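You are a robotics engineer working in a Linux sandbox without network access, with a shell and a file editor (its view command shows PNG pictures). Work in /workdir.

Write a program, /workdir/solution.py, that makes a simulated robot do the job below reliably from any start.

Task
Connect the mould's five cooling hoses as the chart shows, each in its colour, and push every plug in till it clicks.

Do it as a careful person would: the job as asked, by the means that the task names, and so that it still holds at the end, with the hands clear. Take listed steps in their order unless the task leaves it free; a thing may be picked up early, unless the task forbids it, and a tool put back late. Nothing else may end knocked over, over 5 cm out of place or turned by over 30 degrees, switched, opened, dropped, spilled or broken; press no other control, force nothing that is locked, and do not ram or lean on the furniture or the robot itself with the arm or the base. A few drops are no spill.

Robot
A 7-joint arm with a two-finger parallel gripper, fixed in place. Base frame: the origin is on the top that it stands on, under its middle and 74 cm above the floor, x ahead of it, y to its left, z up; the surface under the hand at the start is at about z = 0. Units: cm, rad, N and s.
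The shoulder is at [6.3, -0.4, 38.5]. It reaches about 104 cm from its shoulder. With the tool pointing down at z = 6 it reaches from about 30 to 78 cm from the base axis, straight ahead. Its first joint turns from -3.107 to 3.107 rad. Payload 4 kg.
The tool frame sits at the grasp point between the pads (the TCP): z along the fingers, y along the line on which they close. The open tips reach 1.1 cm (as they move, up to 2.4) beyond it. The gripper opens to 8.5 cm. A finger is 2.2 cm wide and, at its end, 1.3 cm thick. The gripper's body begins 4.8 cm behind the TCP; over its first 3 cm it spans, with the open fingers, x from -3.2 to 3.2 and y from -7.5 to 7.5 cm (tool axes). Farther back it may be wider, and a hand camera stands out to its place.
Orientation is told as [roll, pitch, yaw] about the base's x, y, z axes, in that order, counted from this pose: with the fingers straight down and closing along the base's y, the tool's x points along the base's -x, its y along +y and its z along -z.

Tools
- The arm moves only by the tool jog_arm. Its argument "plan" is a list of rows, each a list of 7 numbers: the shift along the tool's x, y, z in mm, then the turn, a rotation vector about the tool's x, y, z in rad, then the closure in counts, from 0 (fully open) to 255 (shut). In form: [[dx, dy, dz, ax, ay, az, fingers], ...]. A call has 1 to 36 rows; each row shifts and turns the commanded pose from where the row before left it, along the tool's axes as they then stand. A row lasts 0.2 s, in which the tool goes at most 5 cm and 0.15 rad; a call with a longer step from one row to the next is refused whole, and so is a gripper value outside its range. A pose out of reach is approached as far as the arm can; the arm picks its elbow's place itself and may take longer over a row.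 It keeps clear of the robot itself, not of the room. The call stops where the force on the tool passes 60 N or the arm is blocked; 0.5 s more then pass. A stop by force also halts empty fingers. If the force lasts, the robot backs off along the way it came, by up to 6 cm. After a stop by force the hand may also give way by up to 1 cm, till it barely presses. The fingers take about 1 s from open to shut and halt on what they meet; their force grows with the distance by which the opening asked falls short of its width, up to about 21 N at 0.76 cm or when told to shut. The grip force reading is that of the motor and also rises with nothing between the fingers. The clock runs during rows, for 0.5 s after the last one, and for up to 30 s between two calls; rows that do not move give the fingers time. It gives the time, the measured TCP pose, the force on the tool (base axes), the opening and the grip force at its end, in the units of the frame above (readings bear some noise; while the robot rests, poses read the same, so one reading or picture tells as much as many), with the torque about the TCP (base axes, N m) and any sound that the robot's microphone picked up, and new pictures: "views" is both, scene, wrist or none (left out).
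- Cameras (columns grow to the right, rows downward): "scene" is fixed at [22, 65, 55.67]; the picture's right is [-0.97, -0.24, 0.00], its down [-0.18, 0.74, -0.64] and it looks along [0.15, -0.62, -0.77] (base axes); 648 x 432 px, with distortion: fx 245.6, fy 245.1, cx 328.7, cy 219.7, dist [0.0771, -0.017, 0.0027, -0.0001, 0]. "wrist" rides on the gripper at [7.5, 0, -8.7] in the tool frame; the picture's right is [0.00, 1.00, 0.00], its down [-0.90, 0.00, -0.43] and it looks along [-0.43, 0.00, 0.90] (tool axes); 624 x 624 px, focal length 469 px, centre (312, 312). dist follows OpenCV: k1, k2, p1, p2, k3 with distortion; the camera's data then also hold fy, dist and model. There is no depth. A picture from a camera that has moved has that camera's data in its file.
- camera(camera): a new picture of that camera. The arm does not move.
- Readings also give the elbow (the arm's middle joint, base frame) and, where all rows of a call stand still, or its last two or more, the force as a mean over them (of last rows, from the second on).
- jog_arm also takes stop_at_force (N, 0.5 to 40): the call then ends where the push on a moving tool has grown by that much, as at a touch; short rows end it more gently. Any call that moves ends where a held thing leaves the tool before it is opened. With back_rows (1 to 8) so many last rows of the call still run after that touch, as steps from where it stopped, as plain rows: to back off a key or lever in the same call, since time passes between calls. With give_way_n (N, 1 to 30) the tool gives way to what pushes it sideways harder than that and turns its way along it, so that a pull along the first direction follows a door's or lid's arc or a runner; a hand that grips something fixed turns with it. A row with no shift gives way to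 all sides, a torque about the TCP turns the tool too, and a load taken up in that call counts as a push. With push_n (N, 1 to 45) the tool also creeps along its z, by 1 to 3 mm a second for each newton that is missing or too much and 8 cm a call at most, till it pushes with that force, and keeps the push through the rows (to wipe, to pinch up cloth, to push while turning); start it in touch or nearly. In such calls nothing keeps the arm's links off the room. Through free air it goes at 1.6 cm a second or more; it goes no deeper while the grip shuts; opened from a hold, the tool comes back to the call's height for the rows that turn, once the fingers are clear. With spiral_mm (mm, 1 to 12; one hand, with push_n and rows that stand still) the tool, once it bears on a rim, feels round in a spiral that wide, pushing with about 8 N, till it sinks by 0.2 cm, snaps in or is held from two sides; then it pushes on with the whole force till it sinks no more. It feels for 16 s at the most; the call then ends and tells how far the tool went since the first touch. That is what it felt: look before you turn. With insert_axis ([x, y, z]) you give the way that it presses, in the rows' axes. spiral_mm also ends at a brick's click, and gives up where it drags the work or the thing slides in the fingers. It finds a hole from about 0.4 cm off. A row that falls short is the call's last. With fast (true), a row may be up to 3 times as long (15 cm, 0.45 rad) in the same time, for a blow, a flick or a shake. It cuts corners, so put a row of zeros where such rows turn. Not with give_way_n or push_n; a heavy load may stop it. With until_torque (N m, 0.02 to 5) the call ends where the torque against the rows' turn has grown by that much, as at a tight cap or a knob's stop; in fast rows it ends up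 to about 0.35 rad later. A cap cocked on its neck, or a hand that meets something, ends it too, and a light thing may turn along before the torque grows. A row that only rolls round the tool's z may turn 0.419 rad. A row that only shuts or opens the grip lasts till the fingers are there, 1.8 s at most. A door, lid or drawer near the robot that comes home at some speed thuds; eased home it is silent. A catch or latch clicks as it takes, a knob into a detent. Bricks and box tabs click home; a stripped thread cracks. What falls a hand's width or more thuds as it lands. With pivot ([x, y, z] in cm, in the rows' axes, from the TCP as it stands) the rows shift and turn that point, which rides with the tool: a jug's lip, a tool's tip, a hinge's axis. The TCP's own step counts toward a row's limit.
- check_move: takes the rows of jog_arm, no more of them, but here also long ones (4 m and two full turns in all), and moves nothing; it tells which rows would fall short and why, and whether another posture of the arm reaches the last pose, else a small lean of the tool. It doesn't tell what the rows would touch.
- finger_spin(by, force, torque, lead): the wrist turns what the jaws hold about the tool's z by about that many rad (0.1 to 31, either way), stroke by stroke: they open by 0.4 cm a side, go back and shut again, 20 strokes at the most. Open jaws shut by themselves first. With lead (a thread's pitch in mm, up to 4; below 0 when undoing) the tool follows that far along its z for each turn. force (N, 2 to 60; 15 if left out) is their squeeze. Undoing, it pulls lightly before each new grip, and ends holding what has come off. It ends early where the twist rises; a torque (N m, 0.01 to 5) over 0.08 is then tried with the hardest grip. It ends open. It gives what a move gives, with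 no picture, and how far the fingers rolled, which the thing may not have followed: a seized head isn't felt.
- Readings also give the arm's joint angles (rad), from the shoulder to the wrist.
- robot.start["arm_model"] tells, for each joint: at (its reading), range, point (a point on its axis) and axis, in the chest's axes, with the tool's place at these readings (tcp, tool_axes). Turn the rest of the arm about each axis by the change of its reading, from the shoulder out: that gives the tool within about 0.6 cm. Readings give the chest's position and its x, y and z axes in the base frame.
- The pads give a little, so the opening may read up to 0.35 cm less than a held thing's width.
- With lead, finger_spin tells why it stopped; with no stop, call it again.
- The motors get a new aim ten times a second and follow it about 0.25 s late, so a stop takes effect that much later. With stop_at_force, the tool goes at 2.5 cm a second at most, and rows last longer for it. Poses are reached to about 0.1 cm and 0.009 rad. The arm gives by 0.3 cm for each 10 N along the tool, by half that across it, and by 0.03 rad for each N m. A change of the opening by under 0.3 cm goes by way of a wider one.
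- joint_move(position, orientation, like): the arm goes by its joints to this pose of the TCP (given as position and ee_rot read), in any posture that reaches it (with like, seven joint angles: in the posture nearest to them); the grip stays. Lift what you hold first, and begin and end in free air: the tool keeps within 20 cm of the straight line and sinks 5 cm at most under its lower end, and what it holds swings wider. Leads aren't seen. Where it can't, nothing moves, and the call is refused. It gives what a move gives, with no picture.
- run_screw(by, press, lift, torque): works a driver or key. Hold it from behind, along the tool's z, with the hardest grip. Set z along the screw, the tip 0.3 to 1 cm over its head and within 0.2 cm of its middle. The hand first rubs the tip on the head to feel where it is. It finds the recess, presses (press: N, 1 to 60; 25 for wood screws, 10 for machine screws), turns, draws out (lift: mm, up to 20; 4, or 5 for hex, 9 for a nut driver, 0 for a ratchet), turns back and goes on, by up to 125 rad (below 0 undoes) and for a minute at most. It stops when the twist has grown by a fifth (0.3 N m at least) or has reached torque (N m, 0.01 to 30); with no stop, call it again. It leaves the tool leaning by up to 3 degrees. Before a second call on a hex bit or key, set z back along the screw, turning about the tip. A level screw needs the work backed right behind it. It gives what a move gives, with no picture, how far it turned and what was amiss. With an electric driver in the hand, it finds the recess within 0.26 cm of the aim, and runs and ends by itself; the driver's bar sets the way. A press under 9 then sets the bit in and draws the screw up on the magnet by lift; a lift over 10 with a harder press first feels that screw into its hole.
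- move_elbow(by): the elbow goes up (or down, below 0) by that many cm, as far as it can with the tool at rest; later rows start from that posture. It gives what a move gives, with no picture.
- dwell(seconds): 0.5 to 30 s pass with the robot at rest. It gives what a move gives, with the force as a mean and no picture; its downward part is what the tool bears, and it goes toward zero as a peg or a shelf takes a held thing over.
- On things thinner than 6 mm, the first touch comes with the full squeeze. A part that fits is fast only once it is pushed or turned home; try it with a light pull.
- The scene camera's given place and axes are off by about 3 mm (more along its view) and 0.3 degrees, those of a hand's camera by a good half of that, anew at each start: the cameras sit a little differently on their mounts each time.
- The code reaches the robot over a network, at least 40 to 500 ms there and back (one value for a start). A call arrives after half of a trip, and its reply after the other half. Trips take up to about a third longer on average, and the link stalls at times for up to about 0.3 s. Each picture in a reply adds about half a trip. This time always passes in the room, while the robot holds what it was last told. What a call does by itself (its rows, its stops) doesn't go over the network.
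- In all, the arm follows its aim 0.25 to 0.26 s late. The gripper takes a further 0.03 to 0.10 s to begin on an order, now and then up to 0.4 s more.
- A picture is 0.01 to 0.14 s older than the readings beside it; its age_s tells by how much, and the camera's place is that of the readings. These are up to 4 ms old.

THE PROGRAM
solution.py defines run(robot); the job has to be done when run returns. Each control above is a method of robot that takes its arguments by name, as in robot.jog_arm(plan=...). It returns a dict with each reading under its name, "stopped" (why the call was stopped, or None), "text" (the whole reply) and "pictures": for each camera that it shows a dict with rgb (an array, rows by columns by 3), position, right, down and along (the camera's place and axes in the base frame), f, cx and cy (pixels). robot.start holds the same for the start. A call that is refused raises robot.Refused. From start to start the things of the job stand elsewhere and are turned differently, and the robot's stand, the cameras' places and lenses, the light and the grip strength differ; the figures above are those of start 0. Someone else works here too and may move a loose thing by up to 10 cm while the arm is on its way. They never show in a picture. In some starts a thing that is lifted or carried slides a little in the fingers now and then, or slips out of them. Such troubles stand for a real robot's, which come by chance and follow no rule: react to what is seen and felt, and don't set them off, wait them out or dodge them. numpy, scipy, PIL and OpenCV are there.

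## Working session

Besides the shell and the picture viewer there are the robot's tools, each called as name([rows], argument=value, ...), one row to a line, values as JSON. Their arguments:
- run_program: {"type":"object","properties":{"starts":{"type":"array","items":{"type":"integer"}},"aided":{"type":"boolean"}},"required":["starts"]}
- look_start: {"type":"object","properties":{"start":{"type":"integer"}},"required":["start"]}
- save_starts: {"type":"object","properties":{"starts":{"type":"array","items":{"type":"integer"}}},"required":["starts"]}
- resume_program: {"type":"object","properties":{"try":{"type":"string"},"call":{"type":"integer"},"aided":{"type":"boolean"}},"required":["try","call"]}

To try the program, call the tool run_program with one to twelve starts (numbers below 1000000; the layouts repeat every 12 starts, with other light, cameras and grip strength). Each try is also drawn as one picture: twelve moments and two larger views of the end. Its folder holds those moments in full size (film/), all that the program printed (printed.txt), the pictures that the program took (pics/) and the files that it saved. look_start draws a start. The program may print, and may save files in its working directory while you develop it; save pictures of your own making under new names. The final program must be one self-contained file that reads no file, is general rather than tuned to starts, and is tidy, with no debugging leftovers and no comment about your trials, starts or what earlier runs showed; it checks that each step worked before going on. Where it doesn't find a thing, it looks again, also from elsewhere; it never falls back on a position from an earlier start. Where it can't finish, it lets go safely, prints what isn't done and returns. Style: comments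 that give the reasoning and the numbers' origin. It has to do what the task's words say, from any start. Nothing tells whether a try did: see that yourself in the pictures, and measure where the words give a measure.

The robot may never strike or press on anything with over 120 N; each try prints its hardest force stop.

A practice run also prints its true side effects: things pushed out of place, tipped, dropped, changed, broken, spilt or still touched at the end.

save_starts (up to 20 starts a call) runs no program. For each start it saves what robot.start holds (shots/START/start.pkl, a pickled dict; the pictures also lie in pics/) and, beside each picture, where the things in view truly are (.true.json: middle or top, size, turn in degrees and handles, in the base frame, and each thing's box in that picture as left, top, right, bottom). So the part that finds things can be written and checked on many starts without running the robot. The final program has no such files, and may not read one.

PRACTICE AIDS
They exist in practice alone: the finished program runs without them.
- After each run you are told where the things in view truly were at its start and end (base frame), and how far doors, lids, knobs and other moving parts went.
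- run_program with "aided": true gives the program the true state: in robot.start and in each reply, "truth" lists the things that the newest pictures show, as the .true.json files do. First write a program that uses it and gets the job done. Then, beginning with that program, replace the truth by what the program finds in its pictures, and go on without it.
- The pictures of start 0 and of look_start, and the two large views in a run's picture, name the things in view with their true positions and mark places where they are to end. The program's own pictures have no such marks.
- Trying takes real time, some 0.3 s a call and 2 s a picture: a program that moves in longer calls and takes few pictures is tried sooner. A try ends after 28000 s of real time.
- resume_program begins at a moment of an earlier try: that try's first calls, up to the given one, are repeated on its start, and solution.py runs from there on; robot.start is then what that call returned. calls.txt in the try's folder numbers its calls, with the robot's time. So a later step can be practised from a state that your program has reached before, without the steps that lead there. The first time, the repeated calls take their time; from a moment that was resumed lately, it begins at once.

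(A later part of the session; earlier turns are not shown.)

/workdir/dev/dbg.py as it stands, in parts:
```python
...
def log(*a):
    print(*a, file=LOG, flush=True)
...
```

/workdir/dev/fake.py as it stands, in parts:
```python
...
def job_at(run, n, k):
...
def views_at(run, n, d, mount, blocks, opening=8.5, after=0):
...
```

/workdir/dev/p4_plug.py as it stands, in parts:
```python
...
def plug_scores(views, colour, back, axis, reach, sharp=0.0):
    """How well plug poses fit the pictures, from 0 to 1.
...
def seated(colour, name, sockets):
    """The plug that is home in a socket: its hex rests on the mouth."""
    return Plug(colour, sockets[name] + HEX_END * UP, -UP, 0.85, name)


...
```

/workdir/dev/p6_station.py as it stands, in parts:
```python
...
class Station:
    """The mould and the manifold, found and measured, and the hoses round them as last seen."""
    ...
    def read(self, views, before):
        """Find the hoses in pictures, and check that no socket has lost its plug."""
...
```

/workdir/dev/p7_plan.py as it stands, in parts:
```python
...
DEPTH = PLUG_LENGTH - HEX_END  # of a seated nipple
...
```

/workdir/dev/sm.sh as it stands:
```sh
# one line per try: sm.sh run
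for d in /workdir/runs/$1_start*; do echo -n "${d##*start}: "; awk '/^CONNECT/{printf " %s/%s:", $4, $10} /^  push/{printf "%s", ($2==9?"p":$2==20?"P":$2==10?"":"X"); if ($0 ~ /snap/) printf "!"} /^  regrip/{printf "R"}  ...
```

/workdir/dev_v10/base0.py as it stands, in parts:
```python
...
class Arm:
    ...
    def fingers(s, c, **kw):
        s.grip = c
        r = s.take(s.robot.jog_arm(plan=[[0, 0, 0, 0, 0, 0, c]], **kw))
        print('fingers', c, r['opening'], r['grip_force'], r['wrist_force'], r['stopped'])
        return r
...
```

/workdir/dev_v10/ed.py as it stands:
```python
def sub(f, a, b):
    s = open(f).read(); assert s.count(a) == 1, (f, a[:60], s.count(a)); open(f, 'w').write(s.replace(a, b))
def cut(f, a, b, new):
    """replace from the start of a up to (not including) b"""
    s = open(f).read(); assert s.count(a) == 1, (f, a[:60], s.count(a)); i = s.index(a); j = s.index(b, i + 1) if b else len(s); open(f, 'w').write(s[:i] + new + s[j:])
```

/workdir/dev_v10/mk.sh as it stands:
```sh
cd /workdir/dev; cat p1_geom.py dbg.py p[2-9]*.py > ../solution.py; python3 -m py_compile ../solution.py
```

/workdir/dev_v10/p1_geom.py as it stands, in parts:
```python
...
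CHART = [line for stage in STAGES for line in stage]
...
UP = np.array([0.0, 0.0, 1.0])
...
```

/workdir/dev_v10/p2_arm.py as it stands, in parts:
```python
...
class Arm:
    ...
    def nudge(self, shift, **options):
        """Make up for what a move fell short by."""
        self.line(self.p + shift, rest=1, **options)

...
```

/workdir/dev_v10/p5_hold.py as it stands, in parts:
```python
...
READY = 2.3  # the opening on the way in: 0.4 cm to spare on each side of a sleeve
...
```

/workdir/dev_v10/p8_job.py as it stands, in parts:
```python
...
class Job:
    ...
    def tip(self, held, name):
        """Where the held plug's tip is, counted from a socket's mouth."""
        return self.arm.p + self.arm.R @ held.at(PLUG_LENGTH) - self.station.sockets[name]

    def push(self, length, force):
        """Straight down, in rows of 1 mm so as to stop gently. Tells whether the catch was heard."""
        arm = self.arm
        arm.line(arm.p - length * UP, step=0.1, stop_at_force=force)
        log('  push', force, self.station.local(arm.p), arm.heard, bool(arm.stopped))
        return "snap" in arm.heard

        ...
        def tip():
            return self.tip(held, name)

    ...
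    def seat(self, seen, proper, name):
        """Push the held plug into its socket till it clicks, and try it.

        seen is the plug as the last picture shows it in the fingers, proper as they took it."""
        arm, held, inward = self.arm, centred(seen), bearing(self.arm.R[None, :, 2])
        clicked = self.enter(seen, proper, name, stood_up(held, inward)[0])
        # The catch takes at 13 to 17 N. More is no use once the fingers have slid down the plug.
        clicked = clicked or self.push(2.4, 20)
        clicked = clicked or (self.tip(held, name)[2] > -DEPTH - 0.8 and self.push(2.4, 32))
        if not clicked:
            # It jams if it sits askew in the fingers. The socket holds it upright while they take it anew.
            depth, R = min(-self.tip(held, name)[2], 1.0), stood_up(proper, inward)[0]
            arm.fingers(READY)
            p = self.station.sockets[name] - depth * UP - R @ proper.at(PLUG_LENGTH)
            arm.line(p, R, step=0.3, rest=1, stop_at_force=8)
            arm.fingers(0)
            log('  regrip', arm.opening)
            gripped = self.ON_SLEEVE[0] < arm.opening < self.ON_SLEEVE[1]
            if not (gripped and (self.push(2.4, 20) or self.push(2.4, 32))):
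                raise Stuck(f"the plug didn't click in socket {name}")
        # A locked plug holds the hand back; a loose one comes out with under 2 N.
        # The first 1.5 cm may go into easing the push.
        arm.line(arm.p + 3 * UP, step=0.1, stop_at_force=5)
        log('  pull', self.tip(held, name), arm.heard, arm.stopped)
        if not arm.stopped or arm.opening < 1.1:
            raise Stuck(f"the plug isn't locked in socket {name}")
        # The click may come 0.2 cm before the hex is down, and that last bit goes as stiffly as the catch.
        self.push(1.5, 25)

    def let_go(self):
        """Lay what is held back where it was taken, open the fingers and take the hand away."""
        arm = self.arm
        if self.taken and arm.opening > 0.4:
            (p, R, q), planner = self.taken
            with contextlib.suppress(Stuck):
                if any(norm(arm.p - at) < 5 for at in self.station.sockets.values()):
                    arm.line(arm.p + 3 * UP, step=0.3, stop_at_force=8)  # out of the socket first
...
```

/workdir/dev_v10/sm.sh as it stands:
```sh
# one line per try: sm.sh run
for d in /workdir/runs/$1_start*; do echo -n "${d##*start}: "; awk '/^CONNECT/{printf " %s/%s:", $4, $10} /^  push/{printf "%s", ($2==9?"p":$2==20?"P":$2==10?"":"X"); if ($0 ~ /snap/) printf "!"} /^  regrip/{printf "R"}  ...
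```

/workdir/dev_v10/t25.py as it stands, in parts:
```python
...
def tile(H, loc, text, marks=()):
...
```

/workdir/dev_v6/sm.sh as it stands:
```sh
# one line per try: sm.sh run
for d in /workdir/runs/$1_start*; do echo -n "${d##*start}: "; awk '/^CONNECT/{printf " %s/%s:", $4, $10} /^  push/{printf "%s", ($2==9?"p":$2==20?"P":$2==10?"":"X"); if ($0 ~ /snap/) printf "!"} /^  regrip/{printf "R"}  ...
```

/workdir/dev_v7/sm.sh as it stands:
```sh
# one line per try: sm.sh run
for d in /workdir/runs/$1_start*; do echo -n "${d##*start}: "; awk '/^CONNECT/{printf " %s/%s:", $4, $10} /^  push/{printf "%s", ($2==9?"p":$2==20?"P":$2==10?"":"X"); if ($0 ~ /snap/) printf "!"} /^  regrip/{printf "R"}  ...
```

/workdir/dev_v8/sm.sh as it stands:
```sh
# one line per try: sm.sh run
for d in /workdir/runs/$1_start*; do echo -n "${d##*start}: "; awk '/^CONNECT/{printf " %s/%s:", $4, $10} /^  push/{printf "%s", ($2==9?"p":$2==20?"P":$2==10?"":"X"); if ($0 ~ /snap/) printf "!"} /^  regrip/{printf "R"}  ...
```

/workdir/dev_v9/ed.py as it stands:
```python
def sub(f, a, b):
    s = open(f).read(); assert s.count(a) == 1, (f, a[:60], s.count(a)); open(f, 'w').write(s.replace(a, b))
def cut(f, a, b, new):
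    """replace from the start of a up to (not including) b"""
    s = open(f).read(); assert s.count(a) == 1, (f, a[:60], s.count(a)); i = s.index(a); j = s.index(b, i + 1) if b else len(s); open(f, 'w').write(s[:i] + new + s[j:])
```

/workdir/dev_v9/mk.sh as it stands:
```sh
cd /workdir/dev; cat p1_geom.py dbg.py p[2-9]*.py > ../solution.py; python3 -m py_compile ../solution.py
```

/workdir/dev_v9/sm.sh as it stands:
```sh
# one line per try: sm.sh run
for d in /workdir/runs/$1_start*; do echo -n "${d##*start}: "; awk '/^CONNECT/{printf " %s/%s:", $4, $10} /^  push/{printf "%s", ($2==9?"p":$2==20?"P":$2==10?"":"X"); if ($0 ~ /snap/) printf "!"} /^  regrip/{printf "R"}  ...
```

```bash
cd /workdir; cat > /tmp/e.py <<'EOF'
from ed import *
sub('p8_job.py', '''        # The click may come 0.2 cm before the hex is down, and that last bit goes as stiffly as the catch.
        self.push(1.5, 25)
''', '''        # The click may come 0.2 cm before the hex is down, and that last bit goes as stiffly as the catch.
        # Pads that have slid 0.3 cm down the plug would land on the socket, so they take it higher up.
        slid = -DEPTH - self.tip(held, name)[2]
        if slid > 0.25:
            arm.fingers(READY)
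            arm.nudge((slid + 0.1) * UP, stop_at_force=8)
            arm.fingers(0)
            log('  regrip', arm.opening)
        self.push(1.5, 25)
''')
EOF
(cd dev; PYTHONPATH=. python3 /tmp/e.py); sh dev/mk.sh
```

```text
(no output)
```

run_program(starts=[133,144,145,146,147,148,149,150,151,152,154,155])

```text
start 133: the program ran to its end; ended at 1411 s after 538 calls; force stops 0; side effects: none; picture: runs/049_start133/film.png
truly, at the start (base frame, cm): blue hose middle [23.8, 63.5, 0.5]; hose plug middle [42.3, 77.8, 0.8], turned -151.0 degrees; hose plug middle [5.2, 49.3, 0.8], turned -151.0 degrees; red hose middle [15.7, 47.2, 1.0]; hose plug middle [25.4, 72.5, 1.0], turned -101.0 degrees; hose plug middle [0.8, 24.4, 0.8], turned 46.0 degrees; blue hose middle [19.8, 58.1, 0.8]; hose plug middle [32.3, 78.0, 0.8], turned 38.0 degrees; hose plug middle [6.1, 39.2, 0.8], turned 47.0 degrees; black hose middle [26.1, 48.1, 0.5]; hose plug middle [36.1, 60.0, 0.8], turned 113.0 degrees; hose plug middle [15.9, 36.4, 0.8], turned 47.0 degrees; red hose middle [21.1, 48.5, 0.7]; hose plug middle [41.6, 66.7, 0.8], turned 47.0 degrees; hose plug middle [-0.9, 32.0, 0.8], turned 39.0 degrees; hose chart middle [63.1, 45.4, 13.3], turned -122.0 degrees
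truly, at the end (base frame, cm): blue hose middle [26.4, 38.4, 22.4]; hose plug middle [32.3, 44.8, 11.6], turned 9.0 degrees; hose plug middle [20.5, 33.0, 9.1], turned 151.0 degrees; red hose middle [30.4, 38.0, 22.4]; hose plug middle [44.1, 48.6, 11.6], turned -107.0 degrees; hose plug middle [16.5, 29.0, 9.1], turned -90.0 degrees; blue hose middle [32.2, 37.2, 21.7]; hose plug middle [40.5, 45.1, 11.6], turned 75.0 degrees; hose plug middle [24.5, 29.0, 9.1], turned 150.0 degrees; black hose middle [38.4, 51.1, 20.1]; hose plug middle [36.5, 49.1, 11.6], turned -18.0 degrees; hose plug middle [40.1, 52.5, 11.6], turned -177.0 degrees; red hose middle [28.7, 32.2, 24.0]; hose plug middle [36.3, 40.8, 11.6], turned 90.0 degrees; hose plug middle [20.5, 25.0, 9.1], turned 151.0 degrees

start 144: the program ran to its end; ended at 1184 s after 534 calls; force stops 0; side effects: none; picture: runs/049_start144/film.png
truly, at the start (base frame, cm): blue hose middle [38.4, 35.4, 0.8]; hose plug middle [61.6, 36.7, 0.8], turned 137.0 degrees; hose plug middle [16.4, 28.3, 1.5], turned -86.0 degrees; red hose middle [34.2, 33.9, 0.5]; hose plug middle [61.7, 32.8, 0.8], turned 160.0 degrees; hose plug middle [6.9, 36.7, 0.8], turned 174.0 degrees; blue hose middle [31.4, 28.6, 0.5]; hose plug middle [54.9, 28.8, 0.8], turned 7.0 degrees; hose plug middle [7.9, 28.9, 0.8], turned -7.0 degrees; black hose middle [36.4, 19.0, 0.5]; hose plug middle [51.9, 18.6, 0.8], turned 5.0 degrees; hose plug middle [20.9, 20.1, 0.8], turned -5.0 degrees; red hose middle [40.8, 21.1, 0.5]; hose plug middle [68.2, 17.8, 0.8], turned 143.0 degrees; hose plug middle [13.5, 24.3, 0.8], turned 180.0 degrees; hose chart middle [62.0, -6.5, 13.3], turned 178.0 degrees
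truly, at the end (base frame, cm): blue hose middle [38.4, 7.8, 21.8]; hose plug middle [50.5, 8.2, 11.6], turned -120.0 degrees; hose plug middle [27.8, 8.2, 9.1], turned 25.0 degrees; red hose middle [32.5, 8.5, 24.0]; hose plug middle [44.5, 8.2, 11.6], turned -106.0 degrees; hose plug middle [22.2, 8.2, 9.1], turned 30.0 degrees; blue hose middle [35.5, 12.3, 22.3]; hose plug middle [44.5, 13.8, 11.6], turned -105.0 degrees; hose plug middle [27.8, 13.8, 9.1], turned 97.0 degrees; black hose middle [52.8, 14.3, 20.1]; hose plug middle [50.5, 13.8, 11.6], turned 147.0 degrees; hose plug middle [55.5, 13.8, 11.6], turned -44.0 degrees; red hose middle [38.5, 11.7, 22.2]; hose plug middle [55.5, 8.2, 11.6], turned -91.0 degrees; hose plug middle [22.2, 13.8, 9.1], turned 36.0 degrees

start 145: the program ran to its end; ended at 1408 s after 638 calls; force stops 0; side effects: none; picture: runs/049_start145/film.png
truly, at the start (base frame, cm): blue hose middle [23.8, 63.5, 0.5]; hose plug middle [42.3, 77.8, 0.8], turned -151.0 degrees; hose plug middle [5.2, 49.3, 0.8], turned -151.0 degrees; red hose middle [15.7, 47.2, 1.0]; hose plug middle [25.4, 72.5, 1.0], turned -101.0 degrees; hose plug middle [0.8, 24.4, 0.8], turned 46.0 degrees; blue hose middle [19.8, 58.1, 0.8]; hose plug middle [32.3, 78.0, 0.8], turned 38.0 degrees; hose plug middle [6.1, 39.2, 0.8], turned 47.0 degrees; black hose middle [26.1, 48.1, 0.5]; hose plug middle [36.1, 60.0, 0.8], turned 113.0 degrees; hose plug middle [15.9, 36.4, 0.8], turned 47.0 degrees; red hose middle [21.1, 48.5, 0.7]; hose plug middle [41.6, 66.7, 0.8], turned 47.0 degrees; hose plug middle [-0.9, 32.0, 0.8], turned 39.0 degrees; hose chart middle [63.1, 45.4, 13.3], turned -122.0 degrees
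truly, at the end (base frame, cm): blue hose middle [26.3, 38.5, 22.4]; hose plug middle [32.3, 44.8, 11.6], turned 5.0 degrees; hose plug middle [20.5, 32.9, 9.1], turned 151.0 degrees; red hose middle [29.9, 38.3, 22.3]; hose plug middle [44.0, 48.6, 11.6], turned -158.0 degrees; hose plug middle [16.6, 29.0, 9.1], turned -23.0 degrees; blue hose middle [32.4, 37.1, 21.8]; hose plug middle [40.5, 45.0, 11.6], turned 74.0 degrees; hose plug middle [24.5, 29.0, 9.1], turned 150.0 degrees; black hose middle [38.5, 50.9, 20.1]; hose plug middle [36.5, 49.0, 11.6], turned -44.0 degrees; hose plug middle [40.2, 52.5, 11.6], turned -179.0 degrees; red hose middle [28.9, 32.1, 24.0]; hose plug middle [36.3, 40.8, 11.6], turned 70.0 degrees; hose plug middle [20.5, 25.0, 9.1], turned 150.0 degrees
Looking again: the plug has slid in the fingers.

start 146: the program ran to its end; ended at 1241 s after 530 calls; force stops 0; side effects: none; picture: runs/049_start146/film.png
truly, at the start (base frame, cm): blue hose middle [52.5, 45.8, 0.5]; hose plug middle [76.0, 46.8, 0.8], turned 178.0 degrees; hose plug middle [29.0, 45.2, 0.8], turned -167.0 degrees; red hose middle [56.5, 37.5, 0.5]; hose plug middle [83.6, 32.7, 0.8], turned 67.0 degrees; hose plug middle [29.3, 40.2, 0.8], turned 21.0 degrees; blue hose middle [45.4, 34.9, 0.7]; hose plug middle [68.5, 38.9, 0.8], turned -175.0 degrees; hose plug middle [22.3, 31.1, 0.8], turned -14.0 degrees; black hose middle [47.2, 29.4, 0.5]; hose plug middle [62.7, 29.3, 0.8], turned 0.0 degrees; hose plug middle [31.7, 29.4, 0.8], turned 1.0 degrees; red hose middle [55.9, 32.5, 0.7]; hose plug middle [83.3, 30.8, 0.8], turned 80.0 degrees; hose plug middle [28.7, 36.1, 0.8], turned 169.0 degrees
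truly, at the end (base frame, cm): blue hose middle [45.8, 23.7, 22.4]; hose plug middle [54.5, 23.8, 11.6], turned -21.0 degrees; hose plug middle [37.8, 23.8, 9.1], turned 105.0 degrees; red hose middle [48.4, 21.1, 22.3]; hose plug middle [65.5, 18.3, 11.6], turned -76.0 degrees; hose plug middle [32.2, 23.8, 9.1], turned -30.0 degrees; blue hose middle [48.6, 18.5, 21.7]; hose plug middle [60.5, 18.2, 11.6], turned -90.0 degrees; hose plug middle [37.8, 18.2, 9.1], turned 17.0 degrees; black hose middle [62.9, 24.4, 20.1]; hose plug middle [60.5, 23.9, 11.6], turned 125.0 degrees; hose plug middle [65.5, 23.8, 11.6], turned -45.0 degrees; red hose middle [43.2, 19.0, 24.0]; hose plug middle [32.2, 18.2, 9.1], turned 36.0 degrees; hose plug middle [54.5, 18.2, 11.6], turned 120.0 degrees

start 147: the program ran to its end; ended at 1286 s after 583 calls; force stops 0; side effects: none; picture: runs/049_start147/film.png
truly, at the start (base frame, cm): blue hose middle [28.1, 44.4, 0.5]; hose plug middle [44.6, 61.1, 0.8], turned -139.0 degrees; hose plug middle [11.3, 27.9, 0.8], turned -124.0 degrees; red hose middle [39.0, 48.6, 0.5]; hose plug middle [59.1, 67.5, 0.8], turned -151.0 degrees; hose plug middle [18.6, 30.2, 0.8], turned -135.0 degrees; blue hose middle [38.0, 29.4, 0.5]; hose plug middle [55.4, 45.2, 0.8], turned 58.0 degrees; hose plug middle [20.3, 13.9, 0.8], turned -87.0 degrees; black hose middle [46.3, 38.2, 1.0]; hose plug middle [54.8, 51.1, 0.8], turned 50.0 degrees; hose plug middle [36.4, 26.3, 0.9], turned -132.0 degrees; red hose middle [45.4, 43.7, 0.5]; hose plug middle [63.8, 64.1, 0.8], turned 123.0 degrees; hose plug middle [26.4, 23.8, 0.8], turned 61.0 degrees
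truly, at the end (base frame, cm): blue hose middle [49.7, 25.9, 21.8]; hose plug middle [58.2, 34.4, 11.6], turned -61.0 degrees; hose plug middle [42.2, 18.4, 9.1], turned 33.0 degrees; red hose middle [45.1, 23.3, 23.9]; hose plug middle [38.2, 14.4, 9.1], turned 76.0 degrees; hose plug middle [54.0, 30.2, 11.6], turned -180.0 degrees; blue hose middle [44.1, 27.6, 22.3]; hose plug middle [50.0, 34.1, 11.6], turned 27.0 degrees; hose plug middle [38.2, 22.3, 9.1], turned 135.0 degrees; black hose middle [56.2, 40.3, 20.1]; hose plug middle [57.8, 41.9, 11.6], turned 16.0 degrees; hose plug middle [54.2, 38.4, 11.6], turned 140.0 degrees; red hose middle [47.9, 27.6, 22.3]; hose plug middle [61.7, 38.0, 11.6], turned -45.0 degrees; hose plug middle [34.2, 18.4, 9.1], turned 76.0 degrees

start 148: the program ran to its end; ended at 1241 s after 501 calls; force stops 0; side effects: none; picture: runs/049_start148/film.png
truly, at the start (base frame, cm): blue hose middle [19.0, 61.3, 0.5]; hose plug middle [35.5, 78.1, 0.8], turned -139.0 degrees; hose plug middle [2.3, 44.8, 0.8], turned -124.0 degrees; red hose middle [16.8, 53.9, 0.5]; hose plug middle [36.1, 73.5, 0.8], turned -146.0 degrees; hose plug middle [-2.8, 34.6, 0.8], turned -133.0 degrees; blue hose middle [29.4, 55.4, 0.8]; hose plug middle [48.2, 69.3, 0.8], turned 42.0 degrees; hose plug middle [9.8, 42.5, 0.8], turned 39.0 degrees; black hose middle [30.0, 52.9, 0.5]; hose plug middle [38.7, 65.7, 0.8], turned 61.0 degrees; hose plug middle [20.1, 40.9, 0.8], turned 46.0 degrees; red hose middle [26.9, 54.0, 0.5]; hose plug middle [45.1, 74.6, 0.8], turned 55.0 degrees; hose plug middle [8.5, 33.7, 0.8], turned 34.0 degrees; hose chart middle [62.1, 40.9, 13.3], turned -149.0 degrees
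truly, at the end (base frame, cm): blue hose middle [29.5, 42.1, 22.3]; hose plug middle [35.9, 48.3, 11.6], turned 68.0 degrees; hose plug middle [24.1, 36.5, 9.1], turned 136.0 degrees; red hose middle [31.9, 36.1, 24.1]; hose plug middle [39.8, 44.4, 11.6], turned 14.0 degrees; hose plug middle [24.1, 28.6, 9.1], turned 165.0 degrees; blue hose middle [36.1, 40.1, 21.7]; hose plug middle [44.0, 48.6, 11.6], turned 46.0 degrees; hose plug middle [28.0, 32.5, 9.1], turned 135.0 degrees; black hose middle [41.8, 53.9, 20.1]; hose plug middle [43.6, 56.1, 11.6], turned -1.0 degrees; hose plug middle [40.0, 52.6, 11.6], turned 97.0 degrees; red hose middle [33.5, 42.0, 22.2]; hose plug middle [47.6, 52.1, 11.6], turned -31.0 degrees; hose plug middle [20.1, 32.6, 9.1], turned 0.0 degrees

start 149: the program ran to its end; ended at 1317 s after 521 calls; force stops 0; side effects: none; picture: runs/049_start149/film.png
truly, at the start (base frame, cm): blue hose middle [26.7, 48.5, 0.5]; hose plug middle [43.1, 65.3, 0.8], turned -139.0 degrees; hose plug middle [10.0, 32.0, 0.8], turned -124.0 degrees; red hose middle [35.0, 39.4, 1.0]; hose plug middle [49.5, 62.7, 0.8], turned 52.0 degrees; hose plug middle [18.7, 17.4, 0.8], turned 48.0 degrees; blue hose middle [40.5, 42.3, 0.7]; hose plug middle [59.3, 56.1, 0.8], turned 87.0 degrees; hose plug middle [19.3, 32.6, 0.8], turned 18.0 degrees; black hose middle [41.0, 39.2, 1.0]; hose plug middle [51.2, 51.0, 0.8], turned 142.0 degrees; hose plug middle [30.8, 27.6, 0.8], turned -44.0 degrees; red hose middle [37.4, 41.2, 0.5]; hose plug middle [56.3, 61.0, 0.8], turned 87.0 degrees; hose plug middle [16.1, 23.9, 0.8], turned 28.0 degrees
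truly, at the end (base frame, cm): blue hose middle [43.4, 25.3, 21.7]; hose plug middle [51.1, 34.4, 11.6], turned -60.0 degrees; hose plug middle [35.1, 18.4, 9.1], turned 122.0 degrees; red hose middle [39.0, 21.8, 24.0]; hose plug middle [46.9, 30.2, 11.6], turned 75.0 degrees; hose plug middle [31.1, 14.4, 9.1], turned 136.0 degrees; blue hose middle [36.4, 28.5, 22.3]; hose plug middle [31.1, 22.3, 9.1], turned 48.0 degrees; hose plug middle [42.9, 34.1, 11.6], turned 136.0 degrees; black hose middle [48.7, 40.4, 20.2]; hose plug middle [47.1, 38.4, 11.6], turned -121.0 degrees; hose plug middle [50.8, 41.9, 11.6], turned -59.0 degrees; red hose middle [40.9, 27.3, 22.4]; hose plug middle [54.7, 38.0, 11.6], turned -119.0 degrees; hose plug middle [27.1, 18.4, 9.1], turned 135.0 degrees

start 150: the program ran to its end; ended at 1483 s after 657 calls; force stops 0; side effects: none; picture: runs/049_start150/film.png
truly, at the start (base frame, cm): blue hose middle [13.8, 48.6, 0.5]; hose plug middle [29.7, 65.9, 0.8], turned -137.0 degrees; hose plug middle [-2.4, 31.5, 0.8], turned -121.0 degrees; red hose middle [12.8, 43.4, 0.5]; hose plug middle [31.9, 63.2, 0.8], turned -150.0 degrees; hose plug middle [-6.7, 24.0, 0.8], turned -132.0 degrees; blue hose middle [17.0, 42.4, 0.5]; hose plug middle [33.5, 59.2, 0.8], turned 62.0 degrees; hose plug middle [0.2, 25.9, 0.8], turned -117.0 degrees; black hose middle [22.4, 41.2, 1.0]; hose plug middle [34.7, 50.4, 0.8], turned 37.0 degrees; hose plug middle [8.4, 34.7, 1.4], turned 137.0 degrees; red hose middle [24.8, 44.4, 0.5]; hose plug middle [42.5, 65.4, 0.8], turned -163.0 degrees; hose plug middle [7.0, 23.4, 0.8], turned -116.0 degrees; hose chart middle [70.4, 46.5, 13.3], turned -115.0 degrees
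truly, at the end (base frame, cm): blue hose middle [31.5, 30.4, 21.7]; hose plug middle [40.5, 38.0, 11.6], turned 70.0 degrees; hose plug middle [24.5, 21.9, 9.1], turned 151.0 degrees; red hose middle [26.3, 25.5, 24.2]; hose plug middle [36.3, 33.7, 11.8], turned -78.0 degrees; hose plug middle [20.5, 17.9, 9.4], turned -173.0 degrees; blue hose middle [26.9, 30.2, 22.3]; hose plug middle [32.3, 37.7, 11.6], turned -46.0 degrees; hose plug middle [20.6, 25.9, 9.1], turned 100.0 degrees; black hose middle [38.2, 44.2, 20.1]; hose plug middle [36.5, 42.0, 11.6], turned 87.0 degrees; hose plug middle [40.1, 45.5, 11.6], turned 128.0 degrees; red hose middle [29.2, 32.3, 22.1]; hose plug middle [44.1, 41.5, 11.6], turned 135.0 degrees; hose plug middle [16.6, 21.9, 9.1], turned 18.0 degrees

start 151: the program ran to its end; ended at 1490 s after 574 calls; force stops 0; side effects: none; picture: runs/049_start151/film.png
truly, at the start (base frame, cm): blue hose middle [23.3, 64.5, 0.5]; hose plug middle [40.4, 80.6, 0.8], turned -142.0 degrees; hose plug middle [5.9, 48.7, 0.8], turned -122.0 degrees; red hose middle [18.7, 47.5, 0.9]; hose plug middle [41.6, 61.4, 1.1], turned 170.0 degrees; hose plug middle [0.0, 27.7, 0.8], turned -42.0 degrees; blue hose middle [20.5, 51.3, 0.8]; hose plug middle [37.6, 67.2, 0.8], turned 64.0 degrees; hose plug middle [1.5, 37.7, 0.8], turned 61.0 degrees; black hose middle [26.5, 47.5, 0.5]; hose plug middle [37.0, 58.8, 0.8], turned -89.0 degrees; hose plug middle [15.7, 36.3, 0.8], turned 46.0 degrees; red hose middle [23.8, 47.9, 0.5]; hose plug middle [41.3, 69.2, 0.8], turned 93.0 degrees; hose plug middle [6.0, 26.9, 0.8], turned 11.0 degrees
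truly, at the end (base frame, cm): blue hose middle [36.5, 39.9, 21.8]; hose plug middle [44.1, 48.6, 11.6], turned -1.0 degrees; hose plug middle [28.0, 32.5, 9.1], turned 165.0 degrees; red hose middle [32.1, 35.7, 24.1]; hose plug middle [39.8, 44.3, 11.6], turned -45.0 degrees; hose plug middle [24.1, 28.6, 9.1], turned -150.0 degrees; blue hose middle [30.5, 41.4, 22.4]; hose plug middle [35.9, 48.3, 11.6], turned -40.0 degrees; hose plug middle [24.1, 36.5, 9.1], turned -165.0 degrees; black hose middle [41.5, 54.6, 20.0]; hose plug middle [40.1, 52.6, 11.6], turned 120.0 degrees; hose plug middle [43.7, 56.0, 11.6], turned 60.0 degrees; red hose middle [34.3, 41.7, 22.3]; hose plug middle [47.5, 52.1, 11.6], turned 30.0 degrees; hose plug middle [20.1, 32.5, 9.1], turned 151.0 degrees

start 152: the program ran to its end; ended at 1151 s after 533 calls; force stops 0; side effects: hs black hose3 a on the floor; hs black hose3 b on the floor; picture: runs/049_start152/film.png
truly, at the start (base frame, cm): blue hose middle [53.8, -23.5, 0.5]; hose plug middle [69.5, -40.8, 0.8], turned 123.0 degrees; hose plug middle [39.9, -4.7, 0.8], turned 125.0 degrees; red hose middle [42.0, -13.3, 0.7]; hose plug middle [64.9, -27.7, 0.8], turned 157.0 degrees; hose plug middle [23.5, 6.6, 0.8], turned -157.0 degrees; blue hose middle [36.6, -13.9, 0.5]; hose plug middle [54.4, -29.4, 0.8], turned 134.0 degrees; hose plug middle [19.1, 1.8, 0.8], turned 151.0 degrees; black hose middle [36.9, -22.7, 0.9]; hose plug middle [46.1, -35.2, 0.8], turned -59.0 degrees; hose plug middle [26.9, -10.9, 0.9], turned 133.0 degrees; red hose middle [36.7, -21.1, 0.5]; hose plug middle [57.4, -38.8, 0.8], turned 119.0 degrees; hose plug middle [14.6, -4.9, 0.8], turned 173.0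 degrees; hose chart middle [36.5, -63.2, 13.3], turned 124.0 degrees
truly, at the end (base frame, cm): blue hose middle [29.4, -32.0, 21.8]; hose plug middle [38.0, -40.5, 11.6], turned -165.0 degrees; hose plug middle [21.9, -24.5, 9.1], turned -8.0 degrees; red hose middle [25.1, -27.9, 24.0]; hose plug middle [33.7, -36.3, 11.6], turned -165.0 degrees; hose plug middle [18.0, -20.5, 9.1], turned -29.0 degrees; blue hose middle [31.0, -26.1, 22.4]; hose plug middle [37.7, -32.3, 11.6], turned -150.0 degrees; hose plug middle [25.9, -20.5, 9.1], turned 32.0 degrees; black hose middle [67.5, 0.7, -73.3]; hose plug middle [52.2, -1.5, -73.2], turned -79.0 degrees; hose plug middle [82.9, 2.6, -73.2], turned 91.0 degrees; red hose middle [31.5, -29.8, 22.2]; hose plug middle [41.5, -44.0, 11.6], turned -136.0 degrees; hose plug middle [22.0, -16.5, 9.1], turned -75.0 degrees
Looking again: the next hose isn't to be seen.
Looking again: the next hose isn't to be seen.
Giving up: the next hose isn't to be seen.
Not done: the black hose from 4 to 1.

start 154: the program ran to its end; ended at 1023 s after 495 calls; force stops 0; side effects: none; picture: runs/049_start154/film.png
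truly, at the start (base frame, cm): blue hose middle [61.9, 25.0, 0.5]; hose plug middle [85.4, 25.2, 0.8], turned 176.0 degrees; hose plug middle [38.4, 25.2, 0.8], turned -169.0 degrees; red hose middle [43.7, 22.2, 0.5]; hose plug middle [71.2, 21.9, 0.8], turned 166.0 degrees; hose plug middle [16.2, 23.1, 0.8], turned -179.0 degrees; blue hose middle [47.0, 18.0, 0.5]; hose plug middle [70.5, 18.2, 0.8], turned 176.0 degrees; hose plug middle [23.5, 18.2, 0.8], turned -170.0 degrees; black hose middle [59.5, 13.1, 0.5]; hose plug middle [74.9, 14.7, 0.8], turned 9.0 degrees; hose plug middle [44.0, 12.4, 0.8], turned -2.0 degrees; red hose middle [49.5, 11.2, 0.5]; hose plug middle [76.9, 12.8, 0.8], turned 166.0 degrees; hose plug middle [22.0, 11.1, 0.8], turned 176.0 degrees
truly, at the end (base frame, cm): blue hose middle [46.1, 4.6, 22.3]; hose plug middle [37.8, 3.9, 9.1], turned -62.0 degrees; hose plug middle [54.5, 3.8, 11.6], turned 121.0 degrees; red hose middle [42.5, -1.5, 24.0]; hose plug middle [54.5, -1.8, 11.6], turned -105.0 degrees; hose plug middle [32.2, -1.8, 9.1], turned 31.0 degrees; blue hose middle [48.5, -2.2, 21.8]; hose plug middle [60.5, -1.8, 11.6], turned -105.0 degrees; hose plug middle [37.8, -1.8, 9.1], turned 61.0 degrees; black hose middle [63.0, 3.6, 20.0]; hose plug middle [65.5, 3.7, 11.6], turned -42.0 degrees; hose plug middle [60.5, 3.9, 11.6], turned 15.0 degrees; red hose middle [48.8, 0.8, 22.3]; hose plug middle [65.5, -1.8, 11.6], turned -31.0 degrees; hose plug middle [32.2, 3.8, 9.1], turned 105.0 degrees

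start 155: the program ran to its end; ended at 1175 s after 553 calls; force stops 0; side effects: none; picture: runs/049_start155/film.png
truly, at the start (base frame, cm): blue hose middle [56.6, -10.0, 0.5]; hose plug middle [33.0, -10.0, 0.8], turned -4.0 degrees; hose plug middle [80.1, -10.3, 0.8], turned 11.0 degrees; red hose middle [52.4, 3.2, 0.5]; hose plug middle [24.9, 3.4, 0.8], turned -25.0 degrees; hose plug middle [79.8, 3.8, 0.8], turned -3.0 degrees; blue hose middle [46.1, 7.3, 5.9]; hose plug middle [60.5, -7.5, 0.9], turned 57.0 degrees; black hose middle [53.4, 6.4, 0.5]; hose plug middle [37.9, 7.1, 0.8], turned 179.0 degrees; hose plug middle [68.9, 5.5, 0.8], turned 176.0 degrees; red hose middle [45.3, -1.2, 0.5]; hose plug middle [18.6, -6.8, 0.8], turned 2.0 degrees; hose plug middle [72.6, 0.3, 0.8], turned 4.0 degrees
truly, at the end (base frame, cm): blue hose middle [56.1, 17.6, 21.7]; hose plug middle [44.5, 16.8, 11.6], turned 155.0 degrees; hose plug middle [67.2, 16.8, 9.1], turned -75.0 degrees; red hose middle [56.6, 13.5, 22.2]; hose plug middle [39.5, 16.8, 11.6], turned 89.0 degrees; hose plug middle [72.8, 11.1, 9.1], turned 151.0 degrees; blue hose middle [59.3, 10.4, 22.3]; hose plug middle [50.5, 11.2, 11.6], turned -165.0 degrees; hose plug middle [67.2, 11.2, 9.1], turned 107.0 degrees; black hose middle [41.6, 11.2, 20.2]; hose plug middle [39.5, 11.2, 11.6], turned 151.0 degrees; hose plug middle [44.5, 11.2, 11.6], turned -80.0 degrees; red hose middle [61.6, 15.9, 24.0]; hose plug middle [72.8, 16.8, 9.1], turned 151.0 degrees; hose plug middle [50.5, 16.8, 11.6], turned -53.0 degrees
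```

```bash
cd /workdir; sh dev/sm.sh 049; f() { grep -v "^  at grip\|^  open\|^  prove\|^  side\|^    red.*top [23][0-9]$\|^    blue.*top [23][0-9]$" runs/049_start$1/log.txt; }; f 152 | grep -B9 -A22 "^SHIFT" | cut -c1-170; echo ======; f 150 | grep -A13 "^CONNECT red . [5D]" | cut -c1-120
```

```text
133:  D/45:pP!X 5/12:pP!X shift-red(H) B/45:pP!X 3/45:pP!X C/25:pP!X 2/25:pP!X A/45:pP!X 6/35:pP!X shift-black 1/55:pP!X 4/45:pP!X
144:  3/45:pP!X B/45:pP!X 5/45:pP!X D/45:ppP!X 2/12:pPX!X C/35:pP!X 6/45:pP!X A/45:pP!X shift-black 1/45:pP!X 4/45:pP!X
145:  D/45:pP!RX 5/25:pP!X shift-red(H) B/45:pP!X 3/45:(T) shift-blue 3/45:pP!X C/25:pP!RX 2/12:pP!X A/45:pP!X 6/45:pP!X shift-black 1/55:pP!X 4/45:pP!X
146:  5/45:pP!X shift-red D/35:pP!X 3/55:pP!RX B/45:pP!X 2/35:pP!X C/45:pP!X A/45:pP!X 6/45:pP!X shift-black 1/45:pP!X 4/45:pP!X
147:  3/45:pP!X B/45:pP!X 5/45:pP!X shift-red D/35:pP!X 2/45:pP!X C/12:pP!X shift-black(H) 1/45:pP!X 4/45:pP!X A/35:pP!X shift-blue 6/45:pP!X
148:  B/45:pP!RX shift-blue 3/45:pP!X D/45:pP!X 5/35:pP!X 2/35:pP!X C/25:pP!X A/45:pP!X 6/45:pP!X 1/12:pP!X 4/55:pPX!X
149:  3/45:pP!X B/45:pP!X D/12:pP!X 5/45:pP!X shift-red(H) 2/45:pP!X C/25:pP!X shift-black(H) 1/45:pP!X 4/45:pP!X 6/35:pP!X A/55:pP!X
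150:  5/45:pP!X shift-red shift-red D/35:pP!RX B/45:pP!X 3/35:pP!X shift-red(H) C/45:pP!X shift-red 2/45:pP!X 1/25:pP!X 4/45:pP!X 6/45:pP!X A/35:pppP!X
151:  B/45:pP!X 3/45:pP!X shift-blue(H) D/45:pP!X shift-red 5/35:pP!X C/45:pP!X 2/25:ppP!X A/45:pP!X 6/45:pP!X shift-black 1/45:pP!X 4/45:ppP!X
152:  5/45:pP!X D/45:pP!X 3/45:pP!X B/45:pP!X shift-black(H)<thud><thud> 2/45:pP!X C/25:pP!X 6/45:pP!X A/45:pP!X(T)(T)
154:  3/45:pP!X B/45:pP!X 5/45:pP!X D/45:pP!X C/35:pPX!X shift-red 2/45:pP!X 6/45:pP!X A/45:pP!X 1/45:pppP!X 4/55:pP!X
155:  shift-blue(H) B/45:pP!X 3/35:pP!X 5/45:pP!X D/45:pP!X 2/25:pP!X C/25:pP!X 6/45:pP!X A/45:pP!X shift-black 4/35:pP!X 1/45:pP!X
  scene 8 t 428
survey 5 4 views t 453 cpu 70
    red 0.15 [-41   6   1] 0.92 [13 12  1] 0.90 top 1 under black@-17
    blue 0.15 [-43  14   1] 0.90 [ 4 17  1] 0.90 top 1
    black 0.24 [-28  10   1] 0.68 [2 7 1] 0.66 top 1
  shift red price 0.9 3.3 up 2.0 = 3.4 turn 5 rise 36 [ 4.5  13.28  2.72] -> [ 0.85 17.    3.08] haul 31 [-36.7   0.   44.7] extra 0.2 tilt 0.35
  shift red price 1.0 2.9 up 1.8 = 3.4 turn 8 rise 36 [ 5.93 13.17  2.73] -> [ 2.35 20.    3.11] haul 32 [-38.2   0.   46.2] extra 0.2 tilt 0.35
  shift red price 1.1 2.7 up 1.8 = 3.2 turn 8 rise 36 [ 6.43 13.1   2.5 ] -> [ 9.85 20.    2.95] haul 32 [-41.   0.  49.] extra 0.0 tilt 0.00
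  shift black price 1.4 3.6 up 0.0 = 2.6 turn 2 rise 5 [-27.01  10.68   2.73] -> [-18.54  20.36   3.01] haul 0 [20.2 -0.  28.2] extra 0.2 tilt 0.35
SHIFT black
  scene 9 t 524
  scene 10 t 526
HEARD thud at 542.1
HEARD thud at 543.5
  leave [-16.01  21.71   9.67] [-18.43  30.62  29.65] False
survey 6 4 views t 576 cpu 93
    red 0.12 [-41   6   1] 0.91 [13 15  1] 0.91 top 1
    blue 0.16 [-43  14   1] 0.90 [ 4 17  1] 0.89 top 1
survey 7 7 views t 597 cpu 99
    red 0.13 [-41   6   1] 0.92 [13 15  1] 0.90 top 1
    blue 0.15 [-43  14   1] 0.90 [ 4 17  1] 0.89 top 1
CONNECT red 1 2 price 5.4 risk 1.1 lean 45
  close score 0.94 moved [-0.03  0.02 -0.01] [-0. -0.  0.] 
  held score 0.77 moved [ 0.05 -0.02  0.07] [ 0.01  0.   -0.01] 
  push 9 [ 5.51 -0.93 13.79]  False
  poke [ 0.02  0.05 -0.75]
  push 20 [ 5.54 -1.07 13.07] snap True
  pull [-0.07 -0.09 -1.47]  stopped in row 5: the force on the tool changed by as much as was asked; the commanded pose now lies on the row's line, as far along as the to
  push 25 [ 5.53 -1.07 13.06]  True
  scene 11 t 659
  leave [12.63 10.99 19.28] [ 3.88 13.4  39.34] False
  scene 12 t 673
======
CONNECT red 0 5 price 6.8 risk 1.7 lean 45
  close score 0.90 moved [-0.    0.05  0.03] [-0.   -0.01  0.  ] 
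  held score 0.78 moved [-0.07  0.07  0.09] [-0.    0.01  0.  ] 
  push 9 [-4.69 -1.25 13.67]  False
  poke [-0.06 -0.19 -0.8 ]
  push 20 [-4.68 -1.24 12.97] snap True
  pull [-0.03 -0.18 -1.49]  stopped in row 5: the force on the tool changed by as much as was asked; the commanded pose 
  push 25 [-4.65 -1.24 12.97]  True
  scene 1 t 134
  leave [ 1.84  1.86 27.02] [-14.34  -2.49  41.16] False
  scene 2 t 147
survey 2 4 views t 171 cpu 35
    red 0.20 [-34  11   1] 0.67 [21 15  1] 0.92 top 1 under black@-13
    blue 0.32 [10 17  1] 0.87 [-35  17   2] 0.40 top 1 under black@-23
--
CONNECT red 1 D price 5.3 risk 2.5 lean 35
  close score 0.93 moved [ 0.03  0.01 -0.04] [-0.01  0.03  0.01] 
  held score 0.82 moved [0.08 0.1  0.11] [ 0.01  0.02 -0.02] 
  push 9 [-27.34  -0.65  10.91]  False
  poke [-0.09 -0.07 -0.83]
  push 20 [-27.31  -0.71   9.95] snap True
  pull [-0.03 -0.07 -1.77]  stopped in row 4: the force on the tool changed by as much as was asked; the commanded pose 
  regrip 1.47
  push 25 [-27.36  -0.76  10.07]  True
  scene 3 t 425
  leave [-26.87  12.1   15.1 ] [-34.42   7.87  35.55] False
  scene 4 t 438
survey 5 4 views t 464 cpu 64
    red 0.18 [-34  11   1] 0.72 [21 15  1] 0.91 top 1 under black@-11
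```

```bash
cd /workdir; export OMP_NUM_THREADS=1; cat > /tmp/u.py <<'EOF'
exec(open('/workdir/dev/fake.py').read())
import sys
run, n = int(sys.argv[1]), int(sys.argv[2]); Station.pile = lambda s, v: None
for k in map(int, sys.argv[3:]):
    job = job_at(run, n, k); st = job.station; views = views_at(run, n, job.d, st.mount, st.blocks.boxes); out = []
    for c, *names in CHART:
        for name in names:
            if name in st.home:
                p = seated(c, name, st.sockets); z = np.arange(-.4, .9, .05)
                s = plug_scores(views, c, p.back + z[:, None] * UP, np.tile(p.axis, (len(z), 1)), 0.15)
                out.append('%s %+.2f (%.2f)' % (name, z[s.argmax()], s.max()))
    print(k, len(views), *out)
EOF
python3 /tmp/u.py 49 150 2 3 4 5 6 7 8 9 10 11 12 13 14 15; grep "^survey\|^SHIFT\|^CONN\|^HE\|^  shift" runs/049_start150/log.txt | cut -c1-150 | head -40
python3 - <<'EOF'
import cv2, numpy as np
ims = [cv2.resize(cv2.imread('/workdir/runs/049_start152/scene%02d.jpg' % k), None, fx=1.2, fy=1.2) for k in (9, 10)]
im2 = [cv2.resize(cv2.imread('/workdir/runs/047_start140/scene%02d.jpg' % k), None, fx=1.2, fy=1.2) for k in (9, 10)]
cv2.imwrite('/workdir/v/a.png', np.vstack([np.hstack(ims), np.hstack(im2)]))
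EOF
grep -B1 -A12 "^SHIFT" runs/047_start140/log.txt | grep "shift\|black" | cut -c1-170; sed -n '/ 5[0-6][0-9]\.[0-9] s/p' runs/049_start152/calls.txt | cut -c1-160
```

```text
2 4 5 +0.10 (0.50)
3 4 5 +0.10 (0.48)
4 4 5 +0.05 (0.47)
5 4 D +0.50 (0.42) 5 +0.25 (0.49)
6 4 B +0.25 (0.31) D +0.50 (0.41) 5 +0.30 (0.49)
7 4 B +0.25 (0.24) 3 +0.20 (0.36) D +0.50 (0.33) 5 +0.30 (0.39)
8 4 B +0.25 (0.26) 3 +0.20 (0.28) D +0.45 (0.33) 5 +0.25 (0.31)
9 4 B +0.25 (0.14) 3 +0.15 (0.35) D +0.50 (0.30) 5 +0.25 (0.33) C +0.05 (0.31)
10 4 B +0.25 (0.15) 3 +0.15 (0.35) D +0.50 (0.20) 5 +0.25 (0.38) C +0.10 (0.32)
11 4 B +0.25 (0.22) 3 +0.15 (0.31) D +0.50 (0.32) 5 +0.25 (0.45) C +0.05 (0.25) 2 +0.10 (0.42)
12 4 B +0.25 (0.28) 3 +0.15 (0.32) D +0.50 (0.34) 5 +0.30 (0.47) C +0.05 (0.26) 2 +0.10 (0.36) 1 +0.30 (0.32)
13 4 B +0.25 (0.23) 3 +0.25 (0.26) D +0.50 (0.27) 5 +0.30 (0.43) C +0.10 (0.31) 2 +0.10 (0.23) 4 +0.25 (0.36) 1 +0.30 (0.27)
14 4 B +0.20 (0.19) 3 +0.20 (0.28) D +0.50 (0.21) 5 +0.25 (0.43) C +0.10 (0.26) 2 +0.20 (0.22) 6 +0.20 (0.35) 4 +0.25 (0.34) 1 +0.40 (0.28)
15 4 B +0.25 (0.25) 3 +0.10 (0.17) D +0.45 (0.29) 5 +0.25 (0.30) C +0.05 (0.26) 2 +0.20 (0.15) A +0.30 (0.15) 6 +0.20 (0.31) 4 +0.30 (0.34) 1 +0.25 (0.28)
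survey 1 7 views t 56 cpu 18
CONNECT red 0 5 price 6.8 risk 1.7 lean 45
survey 2 4 views t 171 cpu 35
  shift red price 2.2 4.4 up 0.0 = 3.5 turn 110 rise 11 [-22.26   5.65  15.95] -> [ 8.22 10.01 15.95]
SHIFT red
survey 3 4 views t 266 cpu 43
  shift red price 0.4 1.4 up 0.0 = 0.8 turn 40 rise 8 [ 6.45 11.71  3.63] -> [-5.57 16.    3.63]
SHIFT red
survey 4 4 views t 357 cpu 51
CONNECT red 1 D price 5.3 risk 2.5 lean 35
survey 5 4 views t 464 cpu 64
CONNECT blue 1 B price 3.6 risk 0.4 lean 45
survey 6 4 views t 570 cpu 82
CONNECT blue 1 3 price 1.5 risk 0.3 lean 35
survey 7 4 views t 667 cpu 93
  shift red price 0.8 2.5 up 1.7 = 3.1 turn 5 rise 36 [13.88 14.73  2.72] -> [16.35 14.    3.01] haul 32 [-35.4   0.   43.4] extra 0.3 tilt 0.70
  shift black price 2.8 2.5 up 0.0 = 3.6 turn 22 rise 5 [-16.23  15.44   2.46] -> [-17.8   23.53   2.87] haul 14 [14. -0. 22.] extra 0.0 tilt 0.00
SHIFT red
survey 8 4 views t 810 cpu 110
CONNECT red 0 C price 0.7 risk -0.7 lean 45
survey 9 4 views t 897 cpu 123
  shift red price 1.7 0.5 up 0.0 = 1.9 turn 13 rise 5 [14.23 11.03  2.5 ] -> [11.34 20.18  2.96]
SHIFT red
survey 10 4 views t 979 cpu 134
CONNECT red 1 2 price 1.5 risk 0.0 lean 45
survey 11 4 views t 1086 cpu 144
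CONNECT black 1 1 price 1.7 risk 2.7 lean 25
survey 12 4 views t 1184 cpu 157
CONNECT black 1 4 price 0.3 risk 0.0 lean 45
survey 13 4 views t 1279 cpu 168
CONNECT blue 1 6 price 2.7 risk 0.1 lean 45
survey 14 4 views t 1388 cpu 182
CONNECT blue 1 A price 2.1 risk 1.0 lean 35
survey 15 4 views t 1483 cpu 191
  shift black price 1.7 2.8 up 0.0 = 2.7 turn 2 rise 5 [-26.99  10.66   2.73] -> [-18.54  20.36   3.01] haul 0 [20.2  0.  28.2] extra 0.2 tilt 0.35
SHIFT black
    black 0.19 [-20  19   1] 0.74 [ 9 27  1] 0.78 top 1
221 501.9 s jog_arm
222 502.7 s joint_move
223 505.8 s jog_arm
224 506.6 s joint_move
225 509.9 s jog_arm
226 510.7 s joint_move
227 514.1 s jog_arm
228 514.9 s joint_move
229 518.0 s jog_arm
230 518.8 s joint_move
231 521.1 s jog_arm
232 521.9 s joint_move
233 523.2 s jog_arm
234 524.0 s joint_move
235 524.1 s camera
236 525.9 s jog_arm
237 526.0 s camera
238 537.8 s jog_arm
239 541.1 s jog_arm
240 542.1 s jog_arm
241 543.5 s jog_arm
242 552.9 s jog_arm
243 556.5 s joint_move
244 558.1 s jog_arm
245 558.2 s camera
246 560.8 s joint_move
247 563.8 s joint_move
248 563.9 s camera
249 567.2 s joint_move
250 569.4 s joint_move
251 569.5 s camera
```

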